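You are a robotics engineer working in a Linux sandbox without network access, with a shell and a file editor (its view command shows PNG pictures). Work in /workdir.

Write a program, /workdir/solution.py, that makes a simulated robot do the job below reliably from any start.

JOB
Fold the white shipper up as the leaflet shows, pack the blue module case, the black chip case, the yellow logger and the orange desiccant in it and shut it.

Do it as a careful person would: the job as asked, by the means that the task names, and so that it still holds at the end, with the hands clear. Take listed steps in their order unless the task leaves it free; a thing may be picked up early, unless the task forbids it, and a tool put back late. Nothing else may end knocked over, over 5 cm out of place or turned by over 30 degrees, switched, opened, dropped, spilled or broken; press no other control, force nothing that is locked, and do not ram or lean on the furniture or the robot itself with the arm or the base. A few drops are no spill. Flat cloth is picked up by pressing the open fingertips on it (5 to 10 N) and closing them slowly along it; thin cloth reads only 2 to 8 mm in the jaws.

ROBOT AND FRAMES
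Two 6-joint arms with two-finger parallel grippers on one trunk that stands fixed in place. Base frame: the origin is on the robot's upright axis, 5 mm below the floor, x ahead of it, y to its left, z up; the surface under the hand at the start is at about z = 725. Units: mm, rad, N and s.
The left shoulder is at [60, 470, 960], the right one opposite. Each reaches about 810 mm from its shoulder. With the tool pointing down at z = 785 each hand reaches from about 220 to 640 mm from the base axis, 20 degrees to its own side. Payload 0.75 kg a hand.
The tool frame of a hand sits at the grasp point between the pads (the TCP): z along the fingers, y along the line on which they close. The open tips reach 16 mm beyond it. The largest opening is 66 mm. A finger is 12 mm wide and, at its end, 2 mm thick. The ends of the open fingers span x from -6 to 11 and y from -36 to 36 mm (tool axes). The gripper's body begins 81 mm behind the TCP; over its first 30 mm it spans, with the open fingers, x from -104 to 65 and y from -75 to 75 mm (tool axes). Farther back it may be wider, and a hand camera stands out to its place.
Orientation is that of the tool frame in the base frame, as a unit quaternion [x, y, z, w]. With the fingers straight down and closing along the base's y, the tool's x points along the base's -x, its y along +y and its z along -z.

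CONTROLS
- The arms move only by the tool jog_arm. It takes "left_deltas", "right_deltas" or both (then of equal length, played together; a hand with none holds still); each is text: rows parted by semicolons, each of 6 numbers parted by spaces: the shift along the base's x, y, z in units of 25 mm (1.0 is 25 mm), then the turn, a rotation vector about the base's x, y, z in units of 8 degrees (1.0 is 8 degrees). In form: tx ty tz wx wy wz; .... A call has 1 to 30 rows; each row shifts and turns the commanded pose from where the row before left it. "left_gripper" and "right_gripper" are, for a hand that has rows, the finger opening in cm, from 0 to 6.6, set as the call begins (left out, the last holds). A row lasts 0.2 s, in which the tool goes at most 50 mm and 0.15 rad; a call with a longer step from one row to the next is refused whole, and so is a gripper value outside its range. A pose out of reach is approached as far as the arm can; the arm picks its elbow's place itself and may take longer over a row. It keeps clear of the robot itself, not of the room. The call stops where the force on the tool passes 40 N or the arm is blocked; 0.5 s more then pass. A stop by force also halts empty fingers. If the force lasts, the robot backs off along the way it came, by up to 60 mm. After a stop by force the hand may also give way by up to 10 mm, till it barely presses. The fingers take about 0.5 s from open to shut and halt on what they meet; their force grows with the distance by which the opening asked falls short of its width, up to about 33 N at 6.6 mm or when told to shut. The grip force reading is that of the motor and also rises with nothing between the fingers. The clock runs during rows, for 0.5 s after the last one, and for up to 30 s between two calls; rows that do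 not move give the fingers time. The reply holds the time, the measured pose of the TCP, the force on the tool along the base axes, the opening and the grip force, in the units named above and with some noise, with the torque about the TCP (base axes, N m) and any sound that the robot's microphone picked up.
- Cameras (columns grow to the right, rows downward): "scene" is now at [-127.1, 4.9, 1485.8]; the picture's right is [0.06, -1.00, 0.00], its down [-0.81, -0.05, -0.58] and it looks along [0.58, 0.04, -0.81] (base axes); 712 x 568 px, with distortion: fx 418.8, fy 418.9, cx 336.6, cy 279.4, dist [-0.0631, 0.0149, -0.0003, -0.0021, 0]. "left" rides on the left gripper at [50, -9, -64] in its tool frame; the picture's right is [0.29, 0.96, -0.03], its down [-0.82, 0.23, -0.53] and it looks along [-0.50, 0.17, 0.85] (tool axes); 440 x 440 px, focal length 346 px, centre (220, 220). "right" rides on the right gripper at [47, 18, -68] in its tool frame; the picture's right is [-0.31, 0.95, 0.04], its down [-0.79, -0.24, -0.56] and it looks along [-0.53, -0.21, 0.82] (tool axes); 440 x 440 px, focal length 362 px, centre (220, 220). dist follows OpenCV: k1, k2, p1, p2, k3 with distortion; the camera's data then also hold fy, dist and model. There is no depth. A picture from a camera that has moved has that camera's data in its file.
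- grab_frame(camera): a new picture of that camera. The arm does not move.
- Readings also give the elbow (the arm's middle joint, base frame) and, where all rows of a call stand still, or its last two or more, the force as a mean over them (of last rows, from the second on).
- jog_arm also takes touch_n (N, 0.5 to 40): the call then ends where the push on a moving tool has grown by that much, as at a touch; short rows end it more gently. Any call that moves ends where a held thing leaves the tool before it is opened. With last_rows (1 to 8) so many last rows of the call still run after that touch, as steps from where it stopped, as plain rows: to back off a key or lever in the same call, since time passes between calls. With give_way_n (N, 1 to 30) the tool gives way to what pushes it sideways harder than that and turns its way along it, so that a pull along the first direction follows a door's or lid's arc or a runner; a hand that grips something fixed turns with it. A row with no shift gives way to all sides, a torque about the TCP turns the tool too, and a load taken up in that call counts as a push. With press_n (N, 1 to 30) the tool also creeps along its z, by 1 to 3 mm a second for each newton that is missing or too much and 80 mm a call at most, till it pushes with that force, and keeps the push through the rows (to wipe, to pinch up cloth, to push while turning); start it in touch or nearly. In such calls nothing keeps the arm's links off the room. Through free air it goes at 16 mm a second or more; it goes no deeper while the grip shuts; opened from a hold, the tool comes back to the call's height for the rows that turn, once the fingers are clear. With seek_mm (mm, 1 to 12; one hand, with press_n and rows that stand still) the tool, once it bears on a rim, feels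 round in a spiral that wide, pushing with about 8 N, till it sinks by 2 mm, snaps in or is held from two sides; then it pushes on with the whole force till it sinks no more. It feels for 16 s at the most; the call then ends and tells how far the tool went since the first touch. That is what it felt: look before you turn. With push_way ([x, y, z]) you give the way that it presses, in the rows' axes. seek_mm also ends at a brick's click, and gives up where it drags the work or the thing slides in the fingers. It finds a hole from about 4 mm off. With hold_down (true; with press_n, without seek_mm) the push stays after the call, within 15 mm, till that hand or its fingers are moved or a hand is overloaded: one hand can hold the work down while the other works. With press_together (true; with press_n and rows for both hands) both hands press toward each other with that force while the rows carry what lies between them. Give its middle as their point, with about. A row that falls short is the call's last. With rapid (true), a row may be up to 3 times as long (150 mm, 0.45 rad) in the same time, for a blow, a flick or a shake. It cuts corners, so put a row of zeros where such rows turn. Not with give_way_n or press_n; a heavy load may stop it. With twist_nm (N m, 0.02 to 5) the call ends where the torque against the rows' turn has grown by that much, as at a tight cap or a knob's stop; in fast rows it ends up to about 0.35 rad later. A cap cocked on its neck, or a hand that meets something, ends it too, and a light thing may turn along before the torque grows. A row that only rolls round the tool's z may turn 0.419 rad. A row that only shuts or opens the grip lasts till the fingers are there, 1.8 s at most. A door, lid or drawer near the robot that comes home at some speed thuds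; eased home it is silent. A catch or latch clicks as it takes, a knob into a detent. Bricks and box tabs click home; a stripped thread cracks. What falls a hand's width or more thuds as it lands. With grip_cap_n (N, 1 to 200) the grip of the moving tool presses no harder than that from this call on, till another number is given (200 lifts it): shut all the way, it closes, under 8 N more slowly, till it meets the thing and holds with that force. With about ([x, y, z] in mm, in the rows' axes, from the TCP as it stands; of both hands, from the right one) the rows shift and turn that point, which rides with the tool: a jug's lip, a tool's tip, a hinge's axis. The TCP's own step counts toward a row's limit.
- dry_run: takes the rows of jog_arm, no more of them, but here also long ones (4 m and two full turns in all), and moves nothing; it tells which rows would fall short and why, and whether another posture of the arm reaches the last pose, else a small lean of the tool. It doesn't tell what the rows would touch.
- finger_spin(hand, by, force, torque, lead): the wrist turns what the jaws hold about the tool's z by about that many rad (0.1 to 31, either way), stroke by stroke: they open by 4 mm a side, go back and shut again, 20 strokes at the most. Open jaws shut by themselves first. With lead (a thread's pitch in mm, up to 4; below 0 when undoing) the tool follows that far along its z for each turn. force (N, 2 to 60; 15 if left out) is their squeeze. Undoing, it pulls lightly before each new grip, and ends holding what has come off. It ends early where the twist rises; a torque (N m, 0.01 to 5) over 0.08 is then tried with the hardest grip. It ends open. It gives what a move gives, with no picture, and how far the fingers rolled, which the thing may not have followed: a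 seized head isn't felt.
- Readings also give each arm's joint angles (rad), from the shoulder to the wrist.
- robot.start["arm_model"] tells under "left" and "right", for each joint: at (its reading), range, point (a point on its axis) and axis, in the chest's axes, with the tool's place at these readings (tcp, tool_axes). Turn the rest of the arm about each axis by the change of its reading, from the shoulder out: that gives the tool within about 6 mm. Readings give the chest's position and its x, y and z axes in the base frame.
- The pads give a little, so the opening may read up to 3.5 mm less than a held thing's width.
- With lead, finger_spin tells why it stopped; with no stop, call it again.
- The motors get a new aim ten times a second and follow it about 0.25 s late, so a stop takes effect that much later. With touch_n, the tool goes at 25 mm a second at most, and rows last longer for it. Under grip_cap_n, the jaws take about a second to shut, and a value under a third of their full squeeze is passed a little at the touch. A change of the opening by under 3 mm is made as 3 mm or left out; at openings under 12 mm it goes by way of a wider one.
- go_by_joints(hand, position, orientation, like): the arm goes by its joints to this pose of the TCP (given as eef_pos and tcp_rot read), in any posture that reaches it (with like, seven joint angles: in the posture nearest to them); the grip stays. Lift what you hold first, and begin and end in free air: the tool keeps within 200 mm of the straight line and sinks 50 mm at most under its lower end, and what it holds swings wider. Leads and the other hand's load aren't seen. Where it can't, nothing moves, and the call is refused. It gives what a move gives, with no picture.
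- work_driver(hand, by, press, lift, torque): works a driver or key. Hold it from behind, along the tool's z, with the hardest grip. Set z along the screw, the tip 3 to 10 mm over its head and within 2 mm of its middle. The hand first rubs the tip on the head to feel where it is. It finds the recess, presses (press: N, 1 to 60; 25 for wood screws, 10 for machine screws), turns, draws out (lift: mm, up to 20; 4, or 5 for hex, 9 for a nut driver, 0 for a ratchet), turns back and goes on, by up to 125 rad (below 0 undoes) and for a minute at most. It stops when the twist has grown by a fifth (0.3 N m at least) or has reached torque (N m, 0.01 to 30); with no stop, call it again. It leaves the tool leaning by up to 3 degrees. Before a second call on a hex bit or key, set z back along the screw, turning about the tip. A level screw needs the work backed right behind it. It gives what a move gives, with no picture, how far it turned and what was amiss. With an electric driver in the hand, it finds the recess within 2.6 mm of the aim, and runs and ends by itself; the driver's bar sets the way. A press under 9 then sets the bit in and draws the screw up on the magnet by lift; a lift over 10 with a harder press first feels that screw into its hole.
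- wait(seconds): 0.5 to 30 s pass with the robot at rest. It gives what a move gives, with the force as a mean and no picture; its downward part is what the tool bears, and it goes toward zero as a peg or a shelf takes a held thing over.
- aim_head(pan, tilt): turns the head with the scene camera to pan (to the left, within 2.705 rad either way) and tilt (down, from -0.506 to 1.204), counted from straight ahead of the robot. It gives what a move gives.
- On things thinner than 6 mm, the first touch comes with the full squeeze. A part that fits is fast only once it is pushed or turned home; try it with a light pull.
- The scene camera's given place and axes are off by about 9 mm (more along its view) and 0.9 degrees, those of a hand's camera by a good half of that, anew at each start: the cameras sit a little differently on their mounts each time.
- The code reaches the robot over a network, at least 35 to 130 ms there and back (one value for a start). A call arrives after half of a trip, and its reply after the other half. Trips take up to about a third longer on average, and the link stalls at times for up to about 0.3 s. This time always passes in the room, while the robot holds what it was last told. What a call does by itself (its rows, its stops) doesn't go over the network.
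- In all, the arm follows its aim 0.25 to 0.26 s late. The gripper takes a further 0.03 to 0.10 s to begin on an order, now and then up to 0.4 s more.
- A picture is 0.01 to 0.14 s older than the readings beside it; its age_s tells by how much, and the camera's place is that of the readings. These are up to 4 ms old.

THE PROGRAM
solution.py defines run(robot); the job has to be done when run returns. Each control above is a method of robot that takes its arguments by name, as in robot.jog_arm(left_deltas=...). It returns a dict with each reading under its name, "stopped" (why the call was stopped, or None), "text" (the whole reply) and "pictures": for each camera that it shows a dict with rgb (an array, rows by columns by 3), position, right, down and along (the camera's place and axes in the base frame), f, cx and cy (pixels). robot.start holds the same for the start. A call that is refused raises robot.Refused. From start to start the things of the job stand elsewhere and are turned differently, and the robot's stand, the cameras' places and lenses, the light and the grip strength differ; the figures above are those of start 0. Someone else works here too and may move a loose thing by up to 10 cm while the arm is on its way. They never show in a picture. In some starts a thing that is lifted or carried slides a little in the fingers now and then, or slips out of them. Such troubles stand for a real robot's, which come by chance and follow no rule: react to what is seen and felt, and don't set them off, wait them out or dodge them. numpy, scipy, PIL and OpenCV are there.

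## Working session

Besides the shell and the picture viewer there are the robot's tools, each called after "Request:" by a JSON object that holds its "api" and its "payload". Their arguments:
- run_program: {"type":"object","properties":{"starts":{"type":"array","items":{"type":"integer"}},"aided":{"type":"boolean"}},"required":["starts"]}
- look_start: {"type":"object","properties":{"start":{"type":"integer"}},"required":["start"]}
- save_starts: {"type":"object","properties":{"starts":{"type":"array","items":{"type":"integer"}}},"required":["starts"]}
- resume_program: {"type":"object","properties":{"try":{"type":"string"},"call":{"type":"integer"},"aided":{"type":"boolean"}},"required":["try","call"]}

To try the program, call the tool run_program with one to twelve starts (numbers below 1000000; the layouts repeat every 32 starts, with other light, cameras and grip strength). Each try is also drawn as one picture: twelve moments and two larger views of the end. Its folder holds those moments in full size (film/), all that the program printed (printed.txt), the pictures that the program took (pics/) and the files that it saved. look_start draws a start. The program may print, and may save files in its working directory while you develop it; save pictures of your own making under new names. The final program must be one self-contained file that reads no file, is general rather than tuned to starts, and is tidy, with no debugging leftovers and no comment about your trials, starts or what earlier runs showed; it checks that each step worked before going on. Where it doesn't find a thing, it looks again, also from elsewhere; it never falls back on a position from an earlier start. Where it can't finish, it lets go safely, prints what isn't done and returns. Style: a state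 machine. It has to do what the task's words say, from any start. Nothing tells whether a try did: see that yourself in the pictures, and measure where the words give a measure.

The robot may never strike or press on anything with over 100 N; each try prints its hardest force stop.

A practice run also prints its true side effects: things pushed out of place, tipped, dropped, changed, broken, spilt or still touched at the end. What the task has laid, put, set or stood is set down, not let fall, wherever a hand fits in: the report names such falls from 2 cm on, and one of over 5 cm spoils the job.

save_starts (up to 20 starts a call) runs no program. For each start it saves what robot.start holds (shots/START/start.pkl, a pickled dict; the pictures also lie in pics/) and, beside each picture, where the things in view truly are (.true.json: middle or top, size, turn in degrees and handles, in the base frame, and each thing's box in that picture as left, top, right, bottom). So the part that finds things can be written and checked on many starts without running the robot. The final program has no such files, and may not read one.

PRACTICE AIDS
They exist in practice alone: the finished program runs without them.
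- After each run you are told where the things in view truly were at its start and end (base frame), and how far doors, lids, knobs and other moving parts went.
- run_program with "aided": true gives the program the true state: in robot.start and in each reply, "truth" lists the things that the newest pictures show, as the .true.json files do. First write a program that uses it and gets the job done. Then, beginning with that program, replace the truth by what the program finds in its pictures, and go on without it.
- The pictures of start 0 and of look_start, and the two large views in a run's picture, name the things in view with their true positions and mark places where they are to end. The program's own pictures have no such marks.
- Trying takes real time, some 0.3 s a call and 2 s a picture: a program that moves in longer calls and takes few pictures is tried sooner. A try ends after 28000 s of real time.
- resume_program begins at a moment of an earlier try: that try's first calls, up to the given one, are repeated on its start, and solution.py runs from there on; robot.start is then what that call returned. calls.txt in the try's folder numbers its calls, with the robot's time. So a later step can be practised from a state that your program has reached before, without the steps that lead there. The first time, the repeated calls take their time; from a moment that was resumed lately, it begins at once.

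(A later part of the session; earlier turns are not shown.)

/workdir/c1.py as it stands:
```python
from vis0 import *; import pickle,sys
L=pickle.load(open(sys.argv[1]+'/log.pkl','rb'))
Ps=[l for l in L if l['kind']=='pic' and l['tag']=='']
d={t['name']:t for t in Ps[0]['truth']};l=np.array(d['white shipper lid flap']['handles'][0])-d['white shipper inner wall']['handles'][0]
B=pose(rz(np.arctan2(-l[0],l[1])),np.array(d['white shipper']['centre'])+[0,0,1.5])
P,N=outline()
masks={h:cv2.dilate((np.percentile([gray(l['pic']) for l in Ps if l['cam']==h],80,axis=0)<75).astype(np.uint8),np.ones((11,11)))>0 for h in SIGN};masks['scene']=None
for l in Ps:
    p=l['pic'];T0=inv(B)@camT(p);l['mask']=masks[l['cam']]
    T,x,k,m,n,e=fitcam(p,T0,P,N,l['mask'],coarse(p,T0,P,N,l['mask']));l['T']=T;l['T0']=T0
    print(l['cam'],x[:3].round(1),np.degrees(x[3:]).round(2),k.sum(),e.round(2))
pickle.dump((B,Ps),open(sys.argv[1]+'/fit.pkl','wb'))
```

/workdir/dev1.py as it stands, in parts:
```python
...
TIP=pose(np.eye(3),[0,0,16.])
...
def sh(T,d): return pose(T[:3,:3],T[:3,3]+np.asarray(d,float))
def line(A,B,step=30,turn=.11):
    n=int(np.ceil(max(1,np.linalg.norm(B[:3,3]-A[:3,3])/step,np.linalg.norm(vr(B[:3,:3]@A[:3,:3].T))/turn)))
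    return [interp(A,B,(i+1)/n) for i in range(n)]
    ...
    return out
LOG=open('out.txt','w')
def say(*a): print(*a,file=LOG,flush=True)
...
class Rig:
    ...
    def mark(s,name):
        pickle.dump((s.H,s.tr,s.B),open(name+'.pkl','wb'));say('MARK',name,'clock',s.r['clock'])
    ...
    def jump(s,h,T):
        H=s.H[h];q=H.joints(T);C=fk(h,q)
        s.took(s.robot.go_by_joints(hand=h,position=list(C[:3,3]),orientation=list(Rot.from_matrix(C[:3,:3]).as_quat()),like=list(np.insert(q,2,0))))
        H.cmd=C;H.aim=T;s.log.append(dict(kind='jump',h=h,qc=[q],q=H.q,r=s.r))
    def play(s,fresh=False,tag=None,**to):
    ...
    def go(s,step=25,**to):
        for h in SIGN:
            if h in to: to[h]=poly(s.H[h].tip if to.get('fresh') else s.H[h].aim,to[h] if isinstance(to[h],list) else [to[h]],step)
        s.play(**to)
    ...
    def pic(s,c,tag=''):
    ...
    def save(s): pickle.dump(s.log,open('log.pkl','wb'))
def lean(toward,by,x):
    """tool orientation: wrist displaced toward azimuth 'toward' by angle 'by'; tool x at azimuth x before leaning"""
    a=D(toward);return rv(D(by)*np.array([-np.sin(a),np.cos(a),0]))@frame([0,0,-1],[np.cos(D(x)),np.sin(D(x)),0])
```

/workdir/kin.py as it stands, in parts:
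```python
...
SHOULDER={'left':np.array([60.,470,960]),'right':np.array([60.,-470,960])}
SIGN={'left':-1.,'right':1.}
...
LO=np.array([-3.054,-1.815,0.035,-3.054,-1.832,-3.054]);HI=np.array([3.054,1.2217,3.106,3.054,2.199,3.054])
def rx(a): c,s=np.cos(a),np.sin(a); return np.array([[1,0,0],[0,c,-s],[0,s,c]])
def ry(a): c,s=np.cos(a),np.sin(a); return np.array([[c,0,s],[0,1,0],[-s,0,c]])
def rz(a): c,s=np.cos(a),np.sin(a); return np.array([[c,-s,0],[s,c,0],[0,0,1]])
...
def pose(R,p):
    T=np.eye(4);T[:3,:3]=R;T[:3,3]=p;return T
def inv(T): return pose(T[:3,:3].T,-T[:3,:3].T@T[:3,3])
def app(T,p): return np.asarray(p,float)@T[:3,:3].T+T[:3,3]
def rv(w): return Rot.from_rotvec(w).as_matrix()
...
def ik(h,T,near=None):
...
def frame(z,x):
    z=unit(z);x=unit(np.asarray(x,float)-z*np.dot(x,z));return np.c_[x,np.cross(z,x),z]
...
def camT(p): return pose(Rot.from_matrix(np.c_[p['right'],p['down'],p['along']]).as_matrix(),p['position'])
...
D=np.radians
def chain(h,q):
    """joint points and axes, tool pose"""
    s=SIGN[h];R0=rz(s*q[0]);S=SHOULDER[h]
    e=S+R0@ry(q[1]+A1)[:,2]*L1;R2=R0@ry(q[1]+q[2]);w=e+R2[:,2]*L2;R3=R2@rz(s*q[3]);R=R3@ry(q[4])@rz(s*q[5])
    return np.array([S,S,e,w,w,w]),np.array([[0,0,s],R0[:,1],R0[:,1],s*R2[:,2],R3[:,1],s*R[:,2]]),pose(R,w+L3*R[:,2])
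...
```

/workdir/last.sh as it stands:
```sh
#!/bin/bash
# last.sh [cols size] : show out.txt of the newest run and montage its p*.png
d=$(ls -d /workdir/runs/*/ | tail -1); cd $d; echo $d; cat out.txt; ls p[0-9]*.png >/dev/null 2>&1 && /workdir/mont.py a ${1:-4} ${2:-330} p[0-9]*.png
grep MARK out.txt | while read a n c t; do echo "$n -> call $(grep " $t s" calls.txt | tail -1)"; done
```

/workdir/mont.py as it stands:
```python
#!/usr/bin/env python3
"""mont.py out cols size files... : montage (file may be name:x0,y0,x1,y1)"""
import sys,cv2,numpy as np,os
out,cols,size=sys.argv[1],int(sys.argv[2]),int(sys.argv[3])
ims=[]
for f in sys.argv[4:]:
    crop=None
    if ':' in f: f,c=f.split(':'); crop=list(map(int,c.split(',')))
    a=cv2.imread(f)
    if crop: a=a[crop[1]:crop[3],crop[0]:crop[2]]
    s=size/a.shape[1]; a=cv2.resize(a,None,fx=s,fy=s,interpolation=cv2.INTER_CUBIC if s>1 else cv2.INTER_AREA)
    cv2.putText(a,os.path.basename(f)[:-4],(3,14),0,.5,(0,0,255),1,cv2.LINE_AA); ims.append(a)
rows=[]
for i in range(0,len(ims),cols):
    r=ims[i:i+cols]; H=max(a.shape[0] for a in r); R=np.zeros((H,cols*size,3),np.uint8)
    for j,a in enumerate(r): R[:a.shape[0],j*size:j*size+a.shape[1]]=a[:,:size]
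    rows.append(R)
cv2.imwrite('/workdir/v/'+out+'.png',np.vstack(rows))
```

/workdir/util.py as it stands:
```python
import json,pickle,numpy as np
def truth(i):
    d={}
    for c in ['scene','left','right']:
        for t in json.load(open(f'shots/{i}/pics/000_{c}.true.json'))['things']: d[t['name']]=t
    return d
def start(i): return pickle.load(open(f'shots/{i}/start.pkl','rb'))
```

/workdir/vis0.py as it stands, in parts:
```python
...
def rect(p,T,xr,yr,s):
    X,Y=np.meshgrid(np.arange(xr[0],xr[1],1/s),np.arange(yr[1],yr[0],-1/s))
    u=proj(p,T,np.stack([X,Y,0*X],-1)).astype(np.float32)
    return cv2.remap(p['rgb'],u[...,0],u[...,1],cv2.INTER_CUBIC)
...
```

```bash
cd /workdir; ./last.sh 4 280
```

```text
/workdir/runs/011_start7/
--- 8 12
down r aim [-120.3  -30.     3.6] err [-0.8  0.8  1. ] F [-4. -5.  7.] w 65.9
in r aim [-117.3  -30.     3.6] err [ 4.7 -0.7  2.2] F [-14.  -6.   5.] w 65.9
   pic 1 r  [444.0, -56.0, 717.0] 11.0 0 
up r aim [-115.2  -30.    17. ] err [ 4.9 -0.4 -1. ] F [-9. -0. -9.] w 65.9
   pic 2 r  [446.0, -55.0, 717.0] 12.0 0 ls=11.3
MARK s clock 17.8
up r aim [-102.2  -30.    39.1] err [14.6 -7.4  0.8] F [-1.  1. -4.] w 65.9
   pic 3 r  [446.0, -54.0, 717.0] 12.0 0 
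off r aim [-110.5  -30.    47.8] err [2.2 2.1 2.8] F [ 5.  6. -5.] w 65.9
   pic 4 r  [446.0, -54.0, 717.0] 12.0 0 
   pic 5 r  [446.0, -54.0, 717.0] 12.0 0 
s -> call 11 17.8 s jog_arm
```

```bash
cd /workdir; cat > solution.py <<'E'
import sys; sys.path.insert(0,'/workdir')
from dev1 import *
def run(robot):
    g=Rig(robot,'009_start7/s');B=g.B
    g.go(right=sh(g.R.aim,[0,0,60]))
    for tilt,push,z in ((35,10,-2),(50,10,-2),(58,10,-1),(58,16,-4)):
        say('---',tilt,push)
        def fin(y,z):
            R=rx(D(tilt))@lean(-90,0,180)
            return B@pose(R,np.array([0,y,z])+33*R[:,1])
        g.go(right=[fin(-196,30),fin(-196,8)],right_push=[0,0,0],step=20)
        g.go(right=fin(-194,z),step=2,tag='down')
        g.go(right=fin(-188,z),step=1,right_push=[0,push,0],tag='in');g.pic('right')
        g.go(right=fin(-186,14),step=4,tag='up');g.pic('right');g.pic('left')
        g.go(right=fin(-200,14),step=4,right_push=[0,0,0]);g.pic('right')
        B=pose(B[:3,:3],np.r_[g.Bt[:2,3],B[2,3]])
    g.save()
E
```

```text
(no output)
```

Request:
{"api": "resume_program", "payload": {"try": "009_start7", "call": 6, "aided": true}}

```text
start 7: the program ran to its end; ended at 54 s after 37 calls; force stops 0; side effects: shipper is still touched; picture: runs/012_start7/film.png
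truly, at the start (base frame, mm): white shipper middle [443.0, -56.0, 717.0], turned 11.0 degrees; blue module case middle [545.0, -388.0, 723.0], turned -109.0 degrees; white shipper inside top [443.0, -55.0, 718.0], turned 11.0 degrees; black chip case middle [335.0, 446.0, 724.0], turned 71.0 degrees; yellow logger middle [459.0, -474.0, 724.0], turned 98.0 degrees; orange desiccant middle [458.0, 402.0, 724.0], turned -28.0 degrees; white shipper left front ear middle [340.0, -190.0, 717.0], turned to -0.0 degrees (shut 90.0, open 0.0); white shipper front wall middle [463.0, -166.0, 717.0], turned to -0.0 degrees (shut 90.0, open 0.0); white shipper wall top middle [469.0, -193.0, 717.0], turned to -0.0 degrees (shut 90.0, open 0.0); white shipper inner wall middle [474.0, -220.0, 717.0], turned to -0.0 degrees (shut 90.0, open 0.0); white shipper left side middle [319.0, -80.0, 717.0], turned to 0.0 degrees (shut 90.0, open 0.0); white shipper lid middle [403.0, 157.0, 717.0], turned to 0.0 degrees (shut 90.0, open 0.0); white shipper lid flap middle [384.0, 257.0, 717.0], turned to 0.0 degrees (shut 90.0, open 0.0); white shipper left lid wing middle [288.0, 139.0, 717.0], turned to 0.0 degrees (shut 90.0, open 0.0); white shipper back wall middle [422.0, 53.0, 717.0], turned to -0.0 degrees (shut 90.0, open 0.0); white shipper right lid wing middle [516.0, 182.0, 717.0], turned to 0.0 degrees (shut 90.0, open 0.0)
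truly, at the end (base frame, mm): white shipper middle [443.0, -56.0, 717.0], turned 11.0 degrees; blue module case middle [545.0, -388.0, 723.0], turned -109.0 degrees; white shipper inside top [443.0, -54.0, 718.0], turned 11.0 degrees; black chip case middle [335.0, 446.0, 724.0], turned 71.0 degrees; yellow logger middle [459.0, -474.0, 724.0], turned 98.0 degrees; orange desiccant middle [458.0, 402.0, 724.0], turned -28.0 degrees; white shipper back wall middle [422.0, 54.0, 717.0], turned to 0.0 degrees (shut 90.0, open 0.0); white shipper inner wall middle [474.0, -219.0, 718.0], turned to 0.9 degrees (shut 90.0, open 0.0); white shipper wall top middle [469.0, -193.0, 717.0], turned to 0.8 degrees (shut 90.0, open 0.0); white shipper front wall middle [464.0, -165.0, 717.0], turned to -0.0 degrees (shut 90.0, open 0.0); white shipper left back ear middle [299.0, 30.0, 717.0], turned to 0.3 degrees (shut 90.0, open 0.0); white shipper right back ear middle [546.0, 76.0, 717.0], turned to 0.3 degrees (shut 90.0, open 0.0); white shipper left side middle [319.0, -79.0, 717.0], turned to 0.0 degrees (shut 90.0, open 0.0); white shipper lid middle [403.0, 158.0, 717.0], turned to -0.0 degrees (shut 90.0, open 0.0); white shipper right side middle [567.0, -32.0, 717.0], turned to 0.0 degrees (shut 90.0, open 0.0); white shipper left front ear middle [340.0, -190.0, 717.0], turned to 0.0 degrees (shut 90.0, open 0.0)
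truly, parts that move: white shipper left front ear turns from 90 (shut) to 0 (open) degrees: -0 at the start, -0 to -0 on the way, 0 at the end; white shipper front wall turns from 90 (shut) to 0 (open) degrees: -0 at the start, -0 to 14 on the way, -0 at the end; white shipper wall top turns from 90 (shut) to 0 (open) degrees: -0 at the start, -0 to 6.1 on the way, 0.8 at the end; white shipper inner wall turns from 90 (shut) to 0 (open) degrees: -0 at the start, -0 to 5.2 on the way, 0.9 at the end; white shipper left side turns from 90 (shut) to 0 (open) degrees: 0 at the start, 0 to 0 on the way, 0 at the end; white shipper lid turns from 90 (shut) to 0 (open) degrees: 0 at the start, 0 to 0 on the way, -0 at the end; white shipper lid flap turns from 90 (shut) to 0 (open) degrees: 0 at the start, 0 to 0 on the way, 0 at the end; white shipper left lid wing turns from 90 (shut) to 0 (open) degrees: 0 at the start, 0 to 0 on the way, 0 at the end
```

```bash
cd /workdir; ./last.sh 4 260
```

```text
/workdir/runs/012_start7/
--- 35 10
down r aim [  -0.  -167.    16.9] err [-0.3 -0.7  3. ] F [-9. -4. 12.] w 65.7
in r aim [   0.  -161.    16.9] err [ 3.2 -2.6  3.2] F [ -4. -12.   6.] w 65.9
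   pic 1 r  [443.0, -56.0, 717.0] 11.0 0 
up r aim [   0.  -159.    32.9] err [-8.6 30.5  5.6] F [ 7.  2. -5.] w 65.9
   pic 2 r  [443.0, -56.0, 717.0] 11.0 0 iw=0.9 wt=0.8
   pic 3 l  [443.0, -56.0, 717.0] 11.0 0 iw=0.9 wt=0.8
   pic 4 r  [443.0, -56.0, 717.0] 11.0 0 iw=0.9 wt=0.8
--- 50 10
down r aim [   0.  -172.8   23.3] err [-1.7 -0.5  3.8] F [-11.  -4.  13.] w 65.1
in r aim [  -0.  -166.8   23.3] err [-0.3  4.1  4. ] F [ -5. -10.   8.] w 65.9
   pic 5 r  [443.0, -56.0, 717.0] 11.0 0 fw=3.2 iw=1.1 wt=1.3
up r aim [   0.  -164.8   39.3] err [-6.2 20.9  3.9] F [ 8. -1. -8.] w 65.9
   pic 6 r  [443.0, -56.0, 717.0] 11.0 0 fw=12.4 iw=5.2 wt=6.1
   pic 7 l  [443.0, -56.0, 717.0] 11.0 0 fw=12.4 iw=5.2 wt=6.1
   pic 8 r  [443.0, -56.0, 717.0] 11.0 0 iw=0.9 wt=0.8
--- 58 10
down r aim [   0.  -176.5   27. ] err [-2.9 -0.4  2.1] F [-11.  -3.  11.] w 65.2
in r aim [   0.  -170.5   27. ] err [ 1.1 -2.1  3.2] F [ -7. -10.   7.] w 65.9
   pic 9 r  [443.0, -56.0, 717.0] 11.0 0 iw=0.8 wt=0.7
up r aim [  -0.  -168.5   42. ] err [-10.   25.9   5. ] F [ 7. -0. -6.] w 65.9
   pic 10 r  [443.0, -56.0, 717.0] 11.0 0 iw=1.2 wt=1.1
   pic 11 l  [443.0, -56.0, 717.0] 11.0 0 iw=1.2 wt=1.1
   pic 12 r  [443.0, -56.0, 717.0] 11.0 0 iw=1.2 wt=1.1
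--- 58 16
down r aim [   0.  -176.5   24. ] err [-1.8 -1.2  5.1] F [-13.  -5.  17.] w 64.5
in r aim [   0.  -170.5   24. ] err [-8.9 31.7  6.7] F [-1. -2.  2.] w 65.9
   pic 13 r  [443.0, -56.0, 717.0] 11.0 0 fw=6.8 iw=2.8 wt=3.3
up r aim [  -0.  -168.5   42. ] err [-10.5  34.    5.4] F [ 9. -0. -8.] w 65.9
   pic 14 r  [443.0, -56.0, 717.0] 11.0 0 fw=13.9 iw=4.8 wt=5.7
   pic 15 l  [443.0, -56.0, 717.0] 11.0 0 fw=14.0 iw=4.8 wt=5.7
   pic 16 r  [443.0, -56.0, 717.0] 11.0 0 iw=0.9 wt=0.8
```

View /workdir/v/a.png

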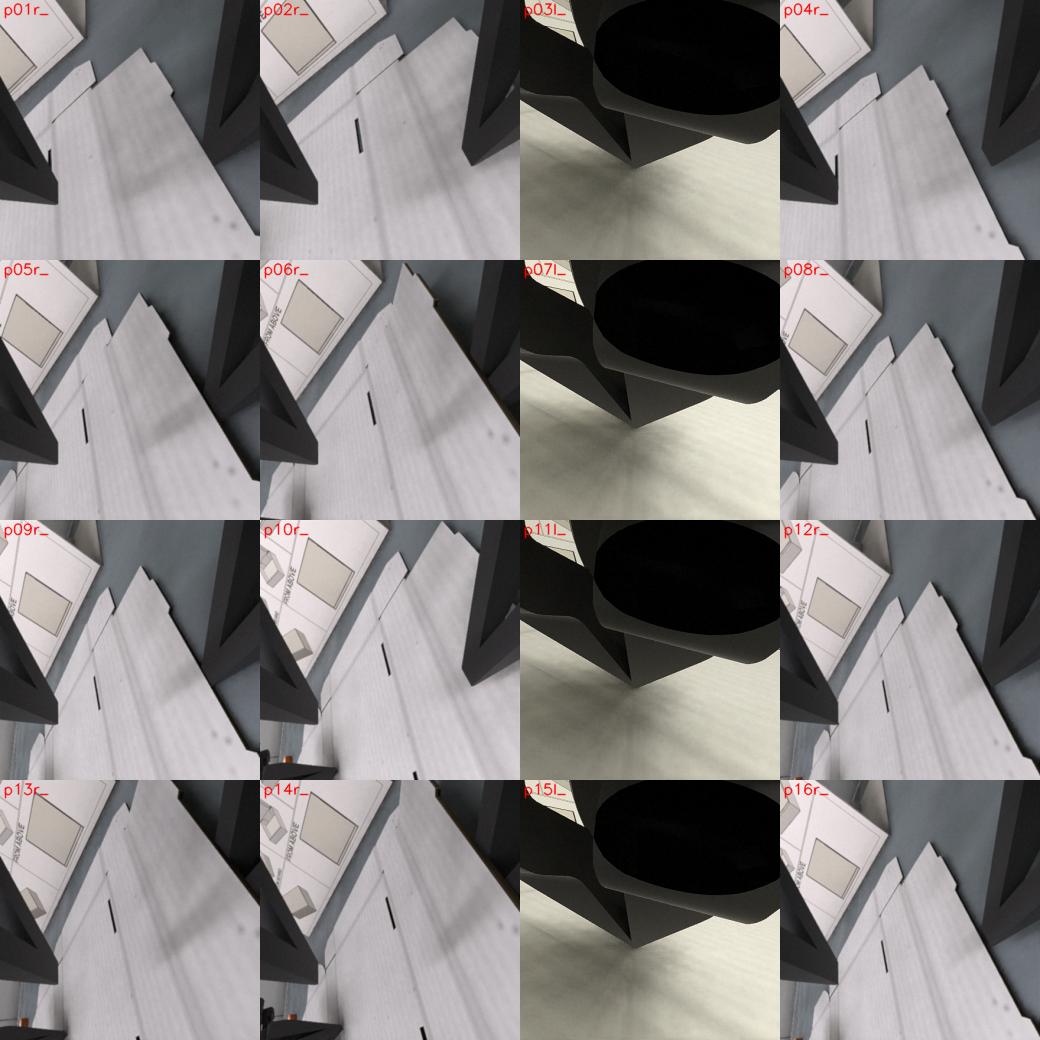

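```bash
cd /workdir; cat > solution.py <<'E'
import sys; sys.path.insert(0,'/workdir')
from dev1 import *
def run(robot):
    g=Rig(robot);g.B=B=pose(rz(D(10.7)),[443,-56,715.5])
    for h in SIGN: g.jump(h,pose(lean(0,0,180),[350,-SIGN[h]*200,950]))
    Rh=lean(110,35,110)
    hold=lambda z:B@pose(Rh,[40,-10,z])
    def fin(x,z,tilt=12):
        R=ry(D(-tilt))@lean(-90,0,-90)
        return B@pose(R,np.array([x,-30,z])-33*R[:,1])
    arc=lambda a,r:fin(-101.5-r*np.cos(D(a)),r*np.sin(D(a)))
    g.go(left=hold(30),left_gripper=0,right=fin(-153,30),right_gripper=6.6,tag='above')
    g.go(left=hold(8),step=5,tag='hold');g.go(left=[hold(8)]*3,left_push=[0,0,-25],tag='hold')
    g.go(right=fin(-153,8),step=5,tag='down');g.mark('s')
    g.go(right=fin(-153,-2),step=2,tag='down')
    g.go(right=fin(-150,-2),step=1,right_push=[20,0,0],tag='in');g.pic('right')
    for A in ((4,9),(14,20),(26,32),(40,48)):
        a=D(A[-1]);g.play(right=[arc(a,48) for a in A],tag='up',right_push=[20*np.cos(a)+4*np.sin(a),0,4*np.cos(a)-20*np.sin(a)]);g.pic('right')
    g.mark('t')
    g.go(right=arc(46,60),right_push=[0,0,0],step=4,tag='off');g.pic('right')
    robot.wait(seconds=10);g.pic('right');g.pic('scene')
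    g.save()
E
```

```text
(no output)
```

Request:
{"api": "run_program", "payload": {"starts": [7], "aided": true}}

```text
start 7: the program ran to its end; ended at 33 s after 22 calls; force stops 0; side effects: shipper is still touched; picture: runs/013_start7/film.png
truly, at the start (base frame, mm): white shipper middle [443.0, -56.0, 717.0], turned 11.0 degrees; blue module case middle [545.0, -388.0, 723.0], turned -109.0 degrees; white shipper inside top [443.0, -55.0, 718.0], turned 11.0 degrees; black chip case middle [335.0, 446.0, 724.0], turned 71.0 degrees; yellow logger middle [459.0, -474.0, 724.0], turned 98.0 degrees; orange desiccant middle [458.0, 402.0, 724.0], turned -28.0 degrees; white shipper left front ear middle [340.0, -190.0, 717.0], turned to -0.0 degrees (shut 90.0, open 0.0); white shipper front wall middle [463.0, -166.0, 717.0], turned to -0.0 degrees (shut 90.0, open 0.0); white shipper wall top middle [469.0, -193.0, 717.0], turned to -0.0 degrees (shut 90.0, open 0.0); white shipper inner wall middle [474.0, -220.0, 717.0], turned to -0.0 degrees (shut 90.0, open 0.0); white shipper left side middle [319.0, -80.0, 717.0], turned to 0.0 degrees (shut 90.0, open 0.0); white shipper lid middle [403.0, 157.0, 717.0], turned to 0.0 degrees (shut 90.0, open 0.0); white shipper lid flap middle [384.0, 257.0, 717.0], turned to 0.0 degrees (shut 90.0, open 0.0); white shipper left lid wing middle [288.0, 139.0, 717.0], turned to 0.0 degrees (shut 90.0, open 0.0); white shipper back wall middle [422.0, 53.0, 717.0], turned to -0.0 degrees (shut 90.0, open 0.0); white shipper right lid wing middle [516.0, 182.0, 717.0], turned to 0.0 degrees (shut 90.0, open 0.0)
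truly, at the end (base frame, mm): white shipper middle [454.0, -50.0, 717.0], turned 13.0 degrees; white shipper inside top [454.0, -49.0, 718.0], turned 13.0 degrees; black chip case middle [335.0, 446.0, 724.0], turned 71.0 degrees; yellow logger middle [459.0, -474.0, 724.0], turned 98.0 degrees; orange desiccant middle [458.0, 402.0, 724.0], turned -28.0 degrees; white shipper left side middle [331.0, -78.0, 718.0], turned to 3.6 degrees (shut 90.0, open 0.0); white shipper right side middle [577.0, -23.0, 717.0], turned to 0.0 degrees (shut 90.0, open 0.0); white shipper left front ear middle [356.0, -188.0, 718.0], turned to 0.0 degrees (shut 90.0, open 0.0); white shipper back wall middle [430.0, 58.0, 717.0], turned to 0.0 degrees (shut 90.0, open 0.0); white shipper front wall middle [479.0, -159.0, 717.0], turned to 0.1 degrees (shut 90.0, open 0.0); white shipper right back ear middle [553.0, 85.0, 717.0], turned to 0.1 degrees (shut 90.0, open 0.0); white shipper wall top middle [485.0, -186.0, 717.0], turned to -0.0 degrees (shut 90.0, open 0.0); white shipper right front ear middle [602.0, -132.0, 717.0], turned to 0.1 degrees (shut 90.0, open 0.0); white shipper left back ear middle [307.0, 30.0, 718.0], turned to 0.0 degrees (shut 90.0, open 0.0); white shipper inner wall middle [491.0, -213.0, 717.0], turned to -0.0 degrees (shut 90.0, open 0.0); white shipper lid middle [406.0, 161.0, 717.0], turned to -0.0 degrees (shut 90.0, open 0.0)
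truly, parts that move: white shipper left front ear turns from 90 (shut) to 0 (open) degrees: -0 at the start, -0 to -0 on the way, 0 at the end; white shipper front wall turns from 90 (shut) to 0 (open) degrees: -0 at the start, -0 to 0.1 on the way, 0.1 at the end; white shipper wall top turns from 90 (shut) to 0 (open) degrees: -0 at the start, -0 to -0 on the way, -0 at the end; white shipper inner wall turns from 90 (shut) to 0 (open) degrees: -0 at the start, -0 to -0 on the way, -0 at the end; white shipper left side turns from 90 (shut) to 0 (open) degrees: 0 at the start, 0 to 12.5 on the way, 3.6 at the end; white shipper lid turns from 90 (shut) to 0 (open) degrees: 0 at the start, 0 to 0 on the way, -0 at the end; white shipper lid flap turns from 90 (shut) to 0 (open) degrees: 0 at the start, 0 to 0 on the way, 0 at the end; white shipper left lid wing turns from 90 (shut) to 0 (open) degrees: 0 at the start, 0 to 0 on the way, 0 at the end
```

```bash
cd /workdir; ./last.sh 4 260
```

```text
/workdir/runs/013_start7/
above l aim [ 40. -10.  30.] err [ 1.  -0.4  1.4] F [-5. 10.  3.] w 0.0
above r aim [-120.7  -30.    36.9] err [-0.3  0.3 -1.4] F [-4. -4.  2.] w 65.9
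hold l aim [ 40. -10.   8.] err [ 2.  -0.7  1.2] F [-5. 11.  5.] w 0.0
hold l aim [ 40. -10.   8.] err [ 1.1 -0.4  0.8] F [-1.  2. 26.] w 0.0
down r aim [-120.7  -30.    14.9] err [-0.6  0.4 -0.4] F [-4. -3.  3.] w 65.9
MARK s clock 11.3
down r aim [-120.7  -30.     4.9] err [-0.9  1.1  1.8] F [-5. -5. 10.] w 65.9
in r aim [-117.7  -30.     4.9] err [14.7 -0.2  5.2] F [-14.  -3.   2.] w 65.9
   pic 1 r  [454.0, -51.0, 717.0] 13.0 0 ls=1.7
up r aim [-116.6  -30.    14.4] err [15.1  0.1  4.4] F [-11.  -0.  -8.] w 65.9
   pic 2 r  [454.0, -51.0, 717.0] 13.0 0 ls=12.5
up r aim [-114.3  -30.    23.3] err [28.1 -4.9 10.2] F [ 0.  1. -5.] w 65.9
   pic 3 r  [454.0, -50.0, 717.0] 13.0 0 ls=3.6
up r aim [-109.9  -30.    32.3] err [ 33.5 -15.7   7.8] F [ 0. -1. -6.] w 65.9
   pic 4 r  [454.0, -50.0, 717.0] 13.0 0 ls=3.6
up r aim [-101.3  -30.    42.5] err [ 24.5 -17.2   0.3] F [ 0. -0. -4.] w 65.9
   pic 5 r  [454.0, -50.0, 717.0] 13.0 0 ls=3.6
MARK t clock 20.2
off r aim [-110.9  -30.    50. ] err [1.6 2.9 2.3] F [ 5.  5. -5.] w 65.9
   pic 6 r  [454.0, -50.0, 717.0] 13.0 0 ls=3.6
   pic 7 r  [454.0, -50.0, 717.0] 13.0 0 ls=3.6
   pic 8 s  [454.0, -50.0, 717.0] 13.0 0 ls=3.6
s -> call 6 11.3 s jog_arm
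t -> call 16 20.2 s jog_arm
```

```bash
cd /workdir; cat > solution.py <<'E'
import sys; sys.path.insert(0,'/workdir')
from dev1 import *
def run(robot):
    g=Rig(robot,'013_start7/t');g.B=B=pose(rz(D(12.8)),[454,-50.3,715.5])
    def fin(x,z,tilt=48):
        R=ry(D(-tilt))@lean(-90,0,-90)
        return B@pose(R,np.array([x,-45,z])-33*R[:,1])
    arc=lambda a,r:fin(-101.5-r*np.cos(D(a)),1.5+r*np.sin(D(a)))
    g.go(right=[fin(-157,40),fin(-157,8)],right_push=[0,0,0],tag='down')
    g.go(right=fin(-154,.5),step=2,tag='down')
    g.go(right=fin(-138,.5),step=3,tag='in');g.pic('right')
    g.mark('u')
    a0=0
    for a in (25,55,85,110,135,155):
        g.play(right=[arc(x,38) for x in np.linspace(a0,a,8)[1:]],tag='up');g.pic('right')
        a0=max(a-55,3);g.play(right=[arc(x,38) for x in np.linspace(a,a0,8)[1:]]+[arc(a0,38+15*(a<60))],tag='back');g.pic('right')
        g.play(right=[arc(a0,38)]*2)
    robot.wait(seconds=10);g.pic('right')
    robot.wait(seconds=30);g.pic('right');g.pic('scene');g.mark('v')
    g.save()
E
```

```text
(no output)
```

Request:
{"api": "resume_program", "payload": {"try": "013_start7", "call": 16, "aided": true}}

```text
start 7: the program ran to its end; ended at 105 s after 39 calls; force stops 1, the hardest at 42 N; side effects: shipper is still touched; picture: runs/014_start7/film.png
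truly, at the start (base frame, mm): white shipper middle [443.0, -56.0, 717.0], turned 11.0 degrees; blue module case middle [545.0, -388.0, 723.0], turned -109.0 degrees; white shipper inside top [443.0, -55.0, 718.0], turned 11.0 degrees; black chip case middle [335.0, 446.0, 724.0], turned 71.0 degrees; yellow logger middle [459.0, -474.0, 724.0], turned 98.0 degrees; orange desiccant middle [458.0, 402.0, 724.0], turned -28.0 degrees; white shipper left front ear middle [340.0, -190.0, 717.0], turned to -0.0 degrees (shut 90.0, open 0.0); white shipper front wall middle [463.0, -166.0, 717.0], turned to -0.0 degrees (shut 90.0, open 0.0); white shipper wall top middle [469.0, -193.0, 717.0], turned to -0.0 degrees (shut 90.0, open 0.0); white shipper inner wall middle [474.0, -220.0, 717.0], turned to -0.0 degrees (shut 90.0, open 0.0); white shipper left side middle [319.0, -80.0, 717.0], turned to 0.0 degrees (shut 90.0, open 0.0); white shipper lid middle [403.0, 157.0, 717.0], turned to 0.0 degrees (shut 90.0, open 0.0); white shipper lid flap middle [384.0, 257.0, 717.0], turned to 0.0 degrees (shut 90.0, open 0.0); white shipper left lid wing middle [288.0, 139.0, 717.0], turned to 0.0 degrees (shut 90.0, open 0.0); white shipper back wall middle [422.0, 53.0, 717.0], turned to -0.0 degrees (shut 90.0, open 0.0); white shipper right lid wing middle [516.0, 182.0, 717.0], turned to 0.0 degrees (shut 90.0, open 0.0)
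truly, at the end (base frame, mm): white shipper middle [459.0, -49.0, 717.0], turned 14.0 degrees; blue module case middle [545.0, -388.0, 723.0], turned -109.0 degrees; white shipper inside top [459.0, -48.0, 718.0], turned 14.0 degrees; black chip case middle [335.0, 446.0, 724.0], turned 71.0 degrees; orange desiccant middle [458.0, 402.0, 724.0], turned -28.0 degrees; white shipper left side middle [337.0, -79.0, 718.0], turned to 3.7 degrees (shut 90.0, open 0.0); white shipper right side middle [582.0, -20.0, 717.0], turned to 0.0 degrees (shut 90.0, open 0.0); white shipper back wall middle [433.0, 59.0, 717.0], turned to -0.0 degrees (shut 90.0, open 0.0); white shipper front wall middle [486.0, -158.0, 717.0], turned to -0.0 degrees (shut 90.0, open 0.0); white shipper wall top middle [492.0, -185.0, 717.0], turned to 0.0 degrees (shut 90.0, open 0.0); white shipper right back ear middle [556.0, 88.0, 717.0], turned to 0.1 degrees (shut 90.0, open 0.0); white shipper right front ear middle [608.0, -129.0, 717.0], turned to 0.1 degrees (shut 90.0, open 0.0); white shipper inner wall middle [499.0, -211.0, 717.0], turned to -0.0 degrees (shut 90.0, open 0.0); white shipper left back ear middle [311.0, 29.0, 718.0], turned to 0.0 degrees (shut 90.0, open 0.0); white shipper lid middle [408.0, 162.0, 717.0], turned to 0.0 degrees (shut 90.0, open 0.0); white shipper right lid wing middle [520.0, 192.0, 717.0], turned to 0.0 degrees (shut 90.0, open 0.0)
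truly, parts that move: white shipper left front ear turns from 90 (shut) to 0 (open) degrees: -0 at the start, -0 to -0 on the way, 0 at the end; white shipper front wall turns from 90 (shut) to 0 (open) degrees: -0 at the start, -0 to 0.1 on the way, -0 at the end; white shipper wall top turns from 90 (shut) to 0 (open) degrees: -0 at the start, -0 to -0 on the way, 0 at the end; white shipper inner wall turns from 90 (shut) to 0 (open) degrees: -0 at the start, -0 to -0 on the way, -0 at the end; white shipper left side turns from 90 (shut) to 0 (open) degrees: 0 at the start, 0 to 12.5 on the way, 3.7 at the end; white shipper lid turns from 90 (shut) to 0 (open) degrees: 0 at the start, 0 to 0 on the way, 0 at the end; white shipper lid flap turns from 90 (shut) to 0 (open) degrees: 0 at the start, 0 to 0 on the way, 0 at the end; white shipper left lid wing turns from 90 (shut) to 0 (open) degrees: 0 at the start, 0 to 0 on the way, 0 at the end
```

```bash
cd /workdir; ./last.sh 4 260
```

```text
/workdir/runs/014_start7/
down r aim [-134.9  -45.    32.5] err [-0.3 -2.7  0.4] F [-3. -3.  4.] w 65.9
down r aim [-131.9  -45.    25. ] err [ 0.5 -2.8  0.5] F [-5. -4.  6.] w 65.9
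  !! stopped in row 7 (right hand): the force on the tool passed its limit at 42 N (the readings are from after the stop); the commanded pose is now the measured one []
in r aim [-115.9  -45.    25. ] err [-14.3   1.    1. ] F [-4. -2.  5.] w 65.7
   pic 1 r  [455.0, -51.0, 717.0] 13.0 0 ls=3.6
MARK u clock 26.5
up r aim [-113.9  -45.    42.1] err [1.6 0.2 7.3] F [ 0.  1. -6.] w 65.9
   pic 2 r  [459.0, -49.0, 717.0] 14.0 0 ls=3.9
back r aim [-132.3  -45.    28.8] err [4.5 2.6 9. ] F [ 2.  2. -6.] w 65.9
   pic 3 r  [459.0, -49.0, 717.0] 14.0 0 ls=3.9
up r aim [-101.2  -45.    57.2] err [2.1 1.5 7. ] F [-0.  0. -6.] w 65.9
   pic 4 r  [459.0, -49.0, 717.0] 14.0 0 ls=3.9
back r aim [-132.3  -45.    28.8] err [4.4 4.2 8.4] F [ 3.  3. -6.] w 65.9
   pic 5 r  [459.0, -49.0, 717.0] 14.0 0 ls=3.9
up r aim [-82.7 -45.   63.9] err [ 2.7 -0.1  5. ] F [-3. -5.  3.] w 65.9
   pic 6 r  [459.0, -49.0, 717.0] 14.0 0 ls=3.7
back r aim [-112.3  -45.    45. ] err [4.  1.8 6.6] F [0. 1. 3.] w 65.9
   pic 7 r  [459.0, -49.0, 717.0] 14.0 0 ls=3.7
up r aim [-66.4 -45.   61.7] err [ 2.3 -0.3  4.7] F [-4. -3.  3.] w 65.9
   pic 8 r  [459.0, -49.0, 717.0] 14.0 0 ls=3.7
back r aim [-101.2  -45.    57.2] err [3.5 2.5 5.9] F [1. 0. 3.] w 65.9
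   pic 9 r  [459.0, -49.0, 717.0] 14.0 0 ls=3.7
up r aim [-52.5 -45.   52.9] err [2.3 0.5 4.2] F [-3. -3.  4.] w 65.9
   pic 10 r  [459.0, -49.0, 717.0] 14.0 0 ls=3.7
back r aim [-86.  -45.   63.4] err [5.  4.5 9.1] F [ 3.  3. -4.] w 65.9
   pic 11 r  [459.0, -49.0, 717.0] 14.0 0 ls=3.7
up r aim [-45.  -45.   42.1] err [1.9 1.1 4.9] F [-4. -3.  4.] w 65.9
   pic 12 r  [459.0, -49.0, 717.0] 14.0 0 ls=3.7
back r aim [-72.8 -45.   63.4] err [4.2 3.3 8.7] F [ 4.  3. -6.] w 65.9
   pic 13 r  [459.0, -49.0, 717.0] 14.0 0 ls=3.7
   pic 14 r  [459.0, -49.0, 717.0] 14.0 0 ls=3.7
   pic 15 r  [459.0, -49.0, 717.0] 14.0 0 ls=3.7
   pic 16 s  [459.0, -49.0, 717.0] 14.0 0 ls=3.7
MARK v clock 63.3
u -> call 19 26.5 s jog_arm
v -> call 50 63.3 s jog_arm
```

```bash
cd /workdir; sed -i 's/fin(-154,.5),step=2/fin(-151,1.6),step=2/; s/fin(-138,.5),step=3/fin(-138,2.2),step=3/' solution.py
```

```text
(no output)
```

Request:
{"api": "resume_program", "payload": {"try": "013_start7", "call": 16, "aided": true}}

```text
start 7: the program ran to its end; ended at 105 s after 39 calls; force stops 0; side effects: shipper is still touched; shipper left side is still touched; picture: runs/015_start7/film.png
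truly, at the start (base frame, mm): white shipper middle [443.0, -56.0, 717.0], turned 11.0 degrees; blue module case middle [545.0, -388.0, 723.0], turned -109.0 degrees; white shipper inside top [443.0, -55.0, 718.0], turned 11.0 degrees; black chip case middle [335.0, 446.0, 724.0], turned 71.0 degrees; yellow logger middle [459.0, -474.0, 724.0], turned 98.0 degrees; orange desiccant middle [458.0, 402.0, 724.0], turned -28.0 degrees; white shipper left front ear middle [340.0, -190.0, 717.0], turned to -0.0 degrees (shut 90.0, open 0.0); white shipper front wall middle [463.0, -166.0, 717.0], turned to -0.0 degrees (shut 90.0, open 0.0); white shipper wall top middle [469.0, -193.0, 717.0], turned to -0.0 degrees (shut 90.0, open 0.0); white shipper inner wall middle [474.0, -220.0, 717.0], turned to -0.0 degrees (shut 90.0, open 0.0); white shipper left side middle [319.0, -80.0, 717.0], turned to 0.0 degrees (shut 90.0, open 0.0); white shipper lid middle [403.0, 157.0, 717.0], turned to 0.0 degrees (shut 90.0, open 0.0); white shipper lid flap middle [384.0, 257.0, 717.0], turned to 0.0 degrees (shut 90.0, open 0.0); white shipper left lid wing middle [288.0, 139.0, 717.0], turned to 0.0 degrees (shut 90.0, open 0.0); white shipper back wall middle [422.0, 53.0, 717.0], turned to -0.0 degrees (shut 90.0, open 0.0); white shipper right lid wing middle [516.0, 182.0, 717.0], turned to 0.0 degrees (shut 90.0, open 0.0)
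truly, at the end (base frame, mm): white shipper middle [455.0, -50.0, 717.0], turned 13.0 degrees; blue module case middle [545.0, -388.0, 723.0], turned -109.0 degrees; white shipper inside top [454.0, -49.0, 718.0], turned 13.0 degrees; black chip case middle [335.0, 446.0, 724.0], turned 71.0 degrees; orange desiccant middle [458.0, 402.0, 724.0], turned -28.0 degrees; white shipper left side middle [359.0, -72.0, 741.0], turned to 97.7 degrees (shut 90.0, open 0.0); white shipper right side middle [578.0, -22.0, 717.0], turned to 0.0 degrees (shut 90.0, open 0.0); white shipper back wall middle [430.0, 58.0, 717.0], turned to 0.0 degrees (shut 90.0, open 0.0); white shipper front wall middle [479.0, -159.0, 717.0], turned to 0.0 degrees (shut 90.0, open 0.0); white shipper right back ear middle [553.0, 86.0, 717.0], turned to 0.1 degrees (shut 90.0, open 0.0); white shipper wall top middle [486.0, -186.0, 717.0], turned to -0.0 degrees (shut 90.0, open 0.0); white shipper right front ear middle [603.0, -132.0, 717.0], turned to 0.1 degrees (shut 90.0, open 0.0); white shipper left back ear middle [331.0, 35.0, 742.0], turned to -7.8 degrees (shut 90.0, open 0.0); white shipper inner wall middle [492.0, -213.0, 717.0], turned to -0.0 degrees (shut 90.0, open 0.0); white shipper lid middle [406.0, 162.0, 717.0], turned to -0.0 degrees (shut 90.0, open 0.0); white shipper right lid wing middle [519.0, 191.0, 717.0], turned to 0.0 degrees (shut 90.0, open 0.0)
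truly, parts that move: white shipper left front ear turns from 90 (shut) to 0 (open) degrees: -0 at the start, -16.5 to -0 on the way, -7.8 at the end; white shipper front wall turns from 90 (shut) to 0 (open) degrees: -0 at the start, -0 to 0.1 on the way, 0 at the end; white shipper wall top turns from 90 (shut) to 0 (open) degrees: -0 at the start, -0 to -0 on the way, -0 at the end; white shipper inner wall turns from 90 (shut) to 0 (open) degrees: -0 at the start, -0 to -0 on the way, -0 at the end; white shipper left side turns from 90 (shut) to 0 (open) degrees: 0 at the start, 0 to 143.5 on the way, 97.7 at the end; white shipper lid turns from 90 (shut) to 0 (open) degrees: 0 at the start, 0 to 0 on the way, -0 at the end; white shipper lid flap turns from 90 (shut) to 0 (open) degrees: 0 at the start, 0 to 0 on the way, 0 at the end; white shipper left lid wing turns from 90 (shut) to 0 (open) degrees: 0 at the start, 0 to 0 on the way, 0 at the end
```

```bash
cd /workdir; ./last.sh 4 260
```

```text
/workdir/runs/015_start7/
down r aim [-134.9  -45.    32.5] err [ 0.9 -1.8  0.8] F [-2. -3.  4.] w 65.9
down r aim [-128.9  -45.    26.1] err [-0.4 -2.1 -0.9] F [-4. -3.  4.] w 65.9
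in r aim [-115.9  -45.    26.7] err [-7.2  3.3 -1. ] F [-9. -4.  9.] w 65.9
   pic 1 r  [454.0, -50.0, 717.0] 13.0 0 ls=4.9
MARK u clock 26.4
up r aim [-113.9  -45.    42.1] err [-5.5  2.5 -2.6] F [ -0.   4. -11.] w 65.9
   pic 2 r  [454.0, -50.0, 717.0] 13.0 0 ls=21.2
back r aim [-132.3  -45.    28.8] err [2.1 1.4 2.9] F [ 2.  5. -6.] w 65.9
   pic 3 r  [454.0, -50.0, 717.0] 13.0 0 ls=7.2
up r aim [-101.2  -45.    57.2] err [-7.5  0.4 -4.6] F [-7. -2. -7.] w 65.9
   pic 4 r  [454.0, -50.0, 717.0] 13.0 0 ls=41.6
back r aim [-132.3  -45.    28.8] err [2.3 2.1 3.1] F [ 2.  3. -6.] w 65.9
   pic 5 r  [454.0, -50.0, 717.0] 13.0 0 ls=18.2
up r aim [-82.7 -45.   63.9] err [-9.3  1.8 -6.6] F [-10.  -4.   4.] w 65.9
   pic 6 r  [454.0, -50.0, 717.0] 13.0 0 ls=66.1
back r aim [-112.3  -45.    45. ] err [1.1 0.5 0.5] F [2. 1. 2.] w 65.9
   pic 7 r  [454.0, -50.0, 717.0] 13.0 0 ls=33.7
up r aim [-66.4 -45.   61.7] err [-6.8  4.  -2.6] F [-8. -5.  5.] w 65.9
   pic 8 r  [454.0, -50.0, 717.0] 13.0 0 ls=97.4
back r aim [-101.2  -45.    57.2] err [0.9 1.3 0.4] F [1. 1. 3.] w 65.9
   pic 9 r  [454.0, -50.0, 717.0] 13.0 0 ls=55.2
up r aim [-52.5 -45.   52.9] err [-7.3  6.8 -2.3] F [-9. -3.  5.] w 65.9
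   pic 10 r  [454.0, -50.0, 717.0] 13.0 0 ls=126.2
back r aim [-86.  -45.   63.4] err [1.3 2.2 2.5] F [ 3.  4. -6.] w 65.9
   pic 11 r  [454.0, -50.0, 717.0] 13.0 0 ls=80.6
up r aim [-45.  -45.   42.1] err [-5.9  4.9  4.5] F [-20. -10.  20.] w 65.5
   pic 12 r  [455.0, -50.0, 717.0] 13.0 0 lbe=-16.4 lfe=-16.5 ls=143.5
back r aim [-72.8 -45.   63.4] err [0.7 2.2 2.5] F [ 3.  4. -6.] w 65.9
   pic 13 r  [455.0, -50.0, 717.0] 13.0 0 lbe=-7.8 lfe=-7.8 ls=97.7
   pic 14 r  [455.0, -50.0, 717.0] 13.0 0 lbe=-7.8 lfe=-7.8 ls=97.7
   pic 15 r  [455.0, -50.0, 717.0] 13.0 0 lbe=-7.8 lfe=-7.8 ls=97.7
   pic 16 s  [455.0, -50.0, 717.0] 13.0 0 lbe=-7.8 ls=97.7
MARK v clock 63.0
u -> call 19 26.4 s jog_arm
v -> call 50 63.0 s jog_arm
```

```bash
cd /workdir
cat > geo.py <<'E'
from dev1 import lean,TIP,sh,line,poly
from kin import *
from scipy.spatial import ConvexHull
import itertools
def box(x,y,z): return np.array(list(itertools.product(x,y,z)),float)
class Cx:
    def __init__(s,V,ds=8):
        s.V=V=np.asarray(V,float);H=ConvexHull(V);s.E=np.unique(H.equations.round(4),axis=0);P=[V]
        for a,b in {tuple(sorted(e)) for t in H.simplices for e in itertools.combinations(t,2)}:
            n=int(np.linalg.norm(V[a]-V[b])/ds)
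            if n: P.append(np.linspace(V[a],V[b],n+2)[1:-1])
        s.P=np.vstack(P);s.c=V.mean(0);s.r=np.linalg.norm(V-s.c,axis=1).max()
def dist(a,Ta,b,Tb,cap=40):
    if np.linalg.norm(app(Ta,a.c)-app(Tb,b.c))-a.r-b.r>cap: return cap
    M=inv(Tb)@Ta
    return min(cap,(app(M,a.P)@b.E[:,:3].T+b.E[:,3]).max(1).min(),(app(inv(M),b.P)@a.E[:,:3].T+a.E[:,3]).max(1).min())
FV=np.vstack([box([-5,5],[0,2],[0]),box([-26,17],[4,23],[-51]),box([-32,23],[5,25],[-66]),box([-25,16],[6,26],[-90])])
FING=[Cx(FV,5),Cx(FV*[1,-1,1],5)]
BODY=dict(rail=Cx(box([-38,16],[-75,75],[-115,-88]),15),cam=Cx(box([15,65],[-28,28],[-110,-78]),15),motor=Cx(box([-42,25],[-25,25],[-236,-100]),20),d405=Cx(box([-106,-40],[-25,25],[-165,-110]),15))
FORE=Cx(box([-25,25],[-35,35],[0,300]),30)
def parts(h,T,w):
    out={'f+':(FING[0],T@pose(np.eye(3),[0,w/2,0])),'f-':(FING[1],T@pose(np.eye(3),[0,-w/2,0]))}
    out.update({k:(v,T) for k,v in BODY.items()})
    q=ik(h,T@inv(TIP))
    if q is not None:
        P,A,_=chain(h,q);out['fore']=(FORE,pose(frame(P[3]-P[2],np.cross(A[4],P[3]-P[2])),P[2]))
    return out,q
def reach(h,T):
    """margin, in mm-like units"""
    q=ik(h,T@inv(TIP));Dd=np.linalg.norm(app(T,[0,0,-215.7])-SHOULDER[h])
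    if q is None: return 590-Dd
    return min(590-Dd,200*(HI-q-[0,.03,0,.15,.1,.15]).min(),200*(q-LO-[0,0,0,.15,0,.15]).min(),100*(q[4]-.3))
def plate(pts): return Cx([[x,y,z] for x,y in pts for z in (0,3)],10)
def sym(p): return p+[(-x,y) for x,y in p[::-1]]
PAN={'base':(None,None,None,plate(sym([(101.5,-86.6),(101.5,86.5)]))),
 'fw':('base',[0,-86.6],[-1,0],plate(sym([(103,-135.6),(103,-86.6)]))),'wt':('fw',[0,-135.6],[-1,0],plate(sym([(99,-142.5),(99,-135.6)]))),
 'iw':('wt',[0,-142.5],[-1,0],plate(sym([(96,-190.2),(99,-142.5)]))),'bw':('base',[0,86.5],[1,0],plate(sym([(101,86.5),(101,135.7)]))),
 'l':('bw',[0,135.7],[1,0],plate(sym([(97,135.7),(97,298.5)]))),'lf':('l',[0,298.5],[1,0],plate(sym([(92,298.5),(80.7,338.9)])))}
for s,n in ((1,'r'),(-1,'l')):
    m=lambda p:plate([(s*x,y) for x,y in p])
    PAN[n+'s']=('base',[s*101.5,0],[0,-s],m([(101.5,-83.2),(150.4,-83.2),(150.4,83.2),(101.5,83.2)]))
    PAN[n+'fe']=(n+'s',[0,-83.2],[-1,0],m([(104.7,-83.2),(104.7,-143.7),(138.7,-143.7),(148.5,-124),(148.5,-83.2)]))
    PAN[n+'be']=(n+'s',[0,83.2],[1,0],m([(104.7,83.2),(104.7,138.7),(138.5,138.7),(148.5,119),(148.5,83.2)]))
    PAN[n+'lw']=('l',[s*97,0],[0,-s],m([(97,141),(108,144),(120,155),(138,186),(138,275.4),(97,291.8)]))
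def panels(ang):
    T={'base':np.eye(4)}
    for n,(par,p,a,_) in PAN.items():
        if par: R=rv(D(ang.get(n,0))*np.r_[a,0.]);p=np.r_[p,1.5];T[n]=T[par]@pose(R,p-R@p)
    return T
PLAT=Cx(box([-100,200],[-600,600],[795,835]),25);LEAF=Cx([[625,y,720] for y in(-350,350)]+[[820,y,z] for y in (-350,350) for z in (720,990)],40)
def clear(h,T,w,B,ang=None,other=None,skip=()):
    P,q=parts(h,T,w);out={'reach':reach(h,T)};I=np.eye(4)
    out['plat']=min(dist(c,t,PLAT,I) for c,t in P.values());out['leaf']=min(dist(c,t,LEAF,I) for c,t in P.values())
    out['table']=min(app(t,c.V)[:,2].min()-B[2,3] for k,(c,t) in P.items() if k[0:2] not in('f+','f-'))
    if ang is not None:
        for n,Tn in panels(ang).items():
            for k,(c,t) in P.items():
                if (k,n) not in skip and not(k in('f+','f-') and n in skip): out[k+':'+n]=dist(c,t,PAN[n][3],B@Tn)
    if other is not None:
        O,_=parts(*other)
        for k,(c,t) in P.items():
            for k2,(c2,t2) in O.items(): out[k+'|'+k2]=dist(c,t,c2,t2)
    return out
def worst(ds,n=4):
    m={}
    for d in ds:
        for k,v in d.items(): m[k]=min(v,m.get(k,99))
    return ' '.join(f'{k}={v:.0f}' for k,v in sorted(m.items(),key=lambda x:x[1])[:n])
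E
sed -i "s/^LOG=open('out.txt','w')/LOG=open('out.txt' if 'runs' in os.getcwd() else '\/dev\/stdout','w')/" dev1.py
python3 -c "
from util import *; from vis0 import *
ims=[]
for i in range(32):
    p=start(i)['pictures']['scene'];z=truth(i)['white shipper']['foot_top_z'][0]
    T=pose(rz(-np.pi/2),[0,0,z]);a=rect(p,inv(T)@camT(p),(-620,620),(150,800),.3)[...,::-1].copy()
    for x in (250,400,625): cv2.line(a,(0,int((800-x)*.3)),(400,int((800-x)*.3)),(0,0,255),1)
    cv2.line(a,(186,0),(186,300),(0,0,255),1);cv2.putText(a,str(i),(2,14),0,.5,(0,255,255),1);ims.append(a)
cv2.imwrite('v/a.png',np.vstack([np.hstack(ims[i:i+4]) for i in range(0,32,4)]))
"
```

```text
(no output)
```

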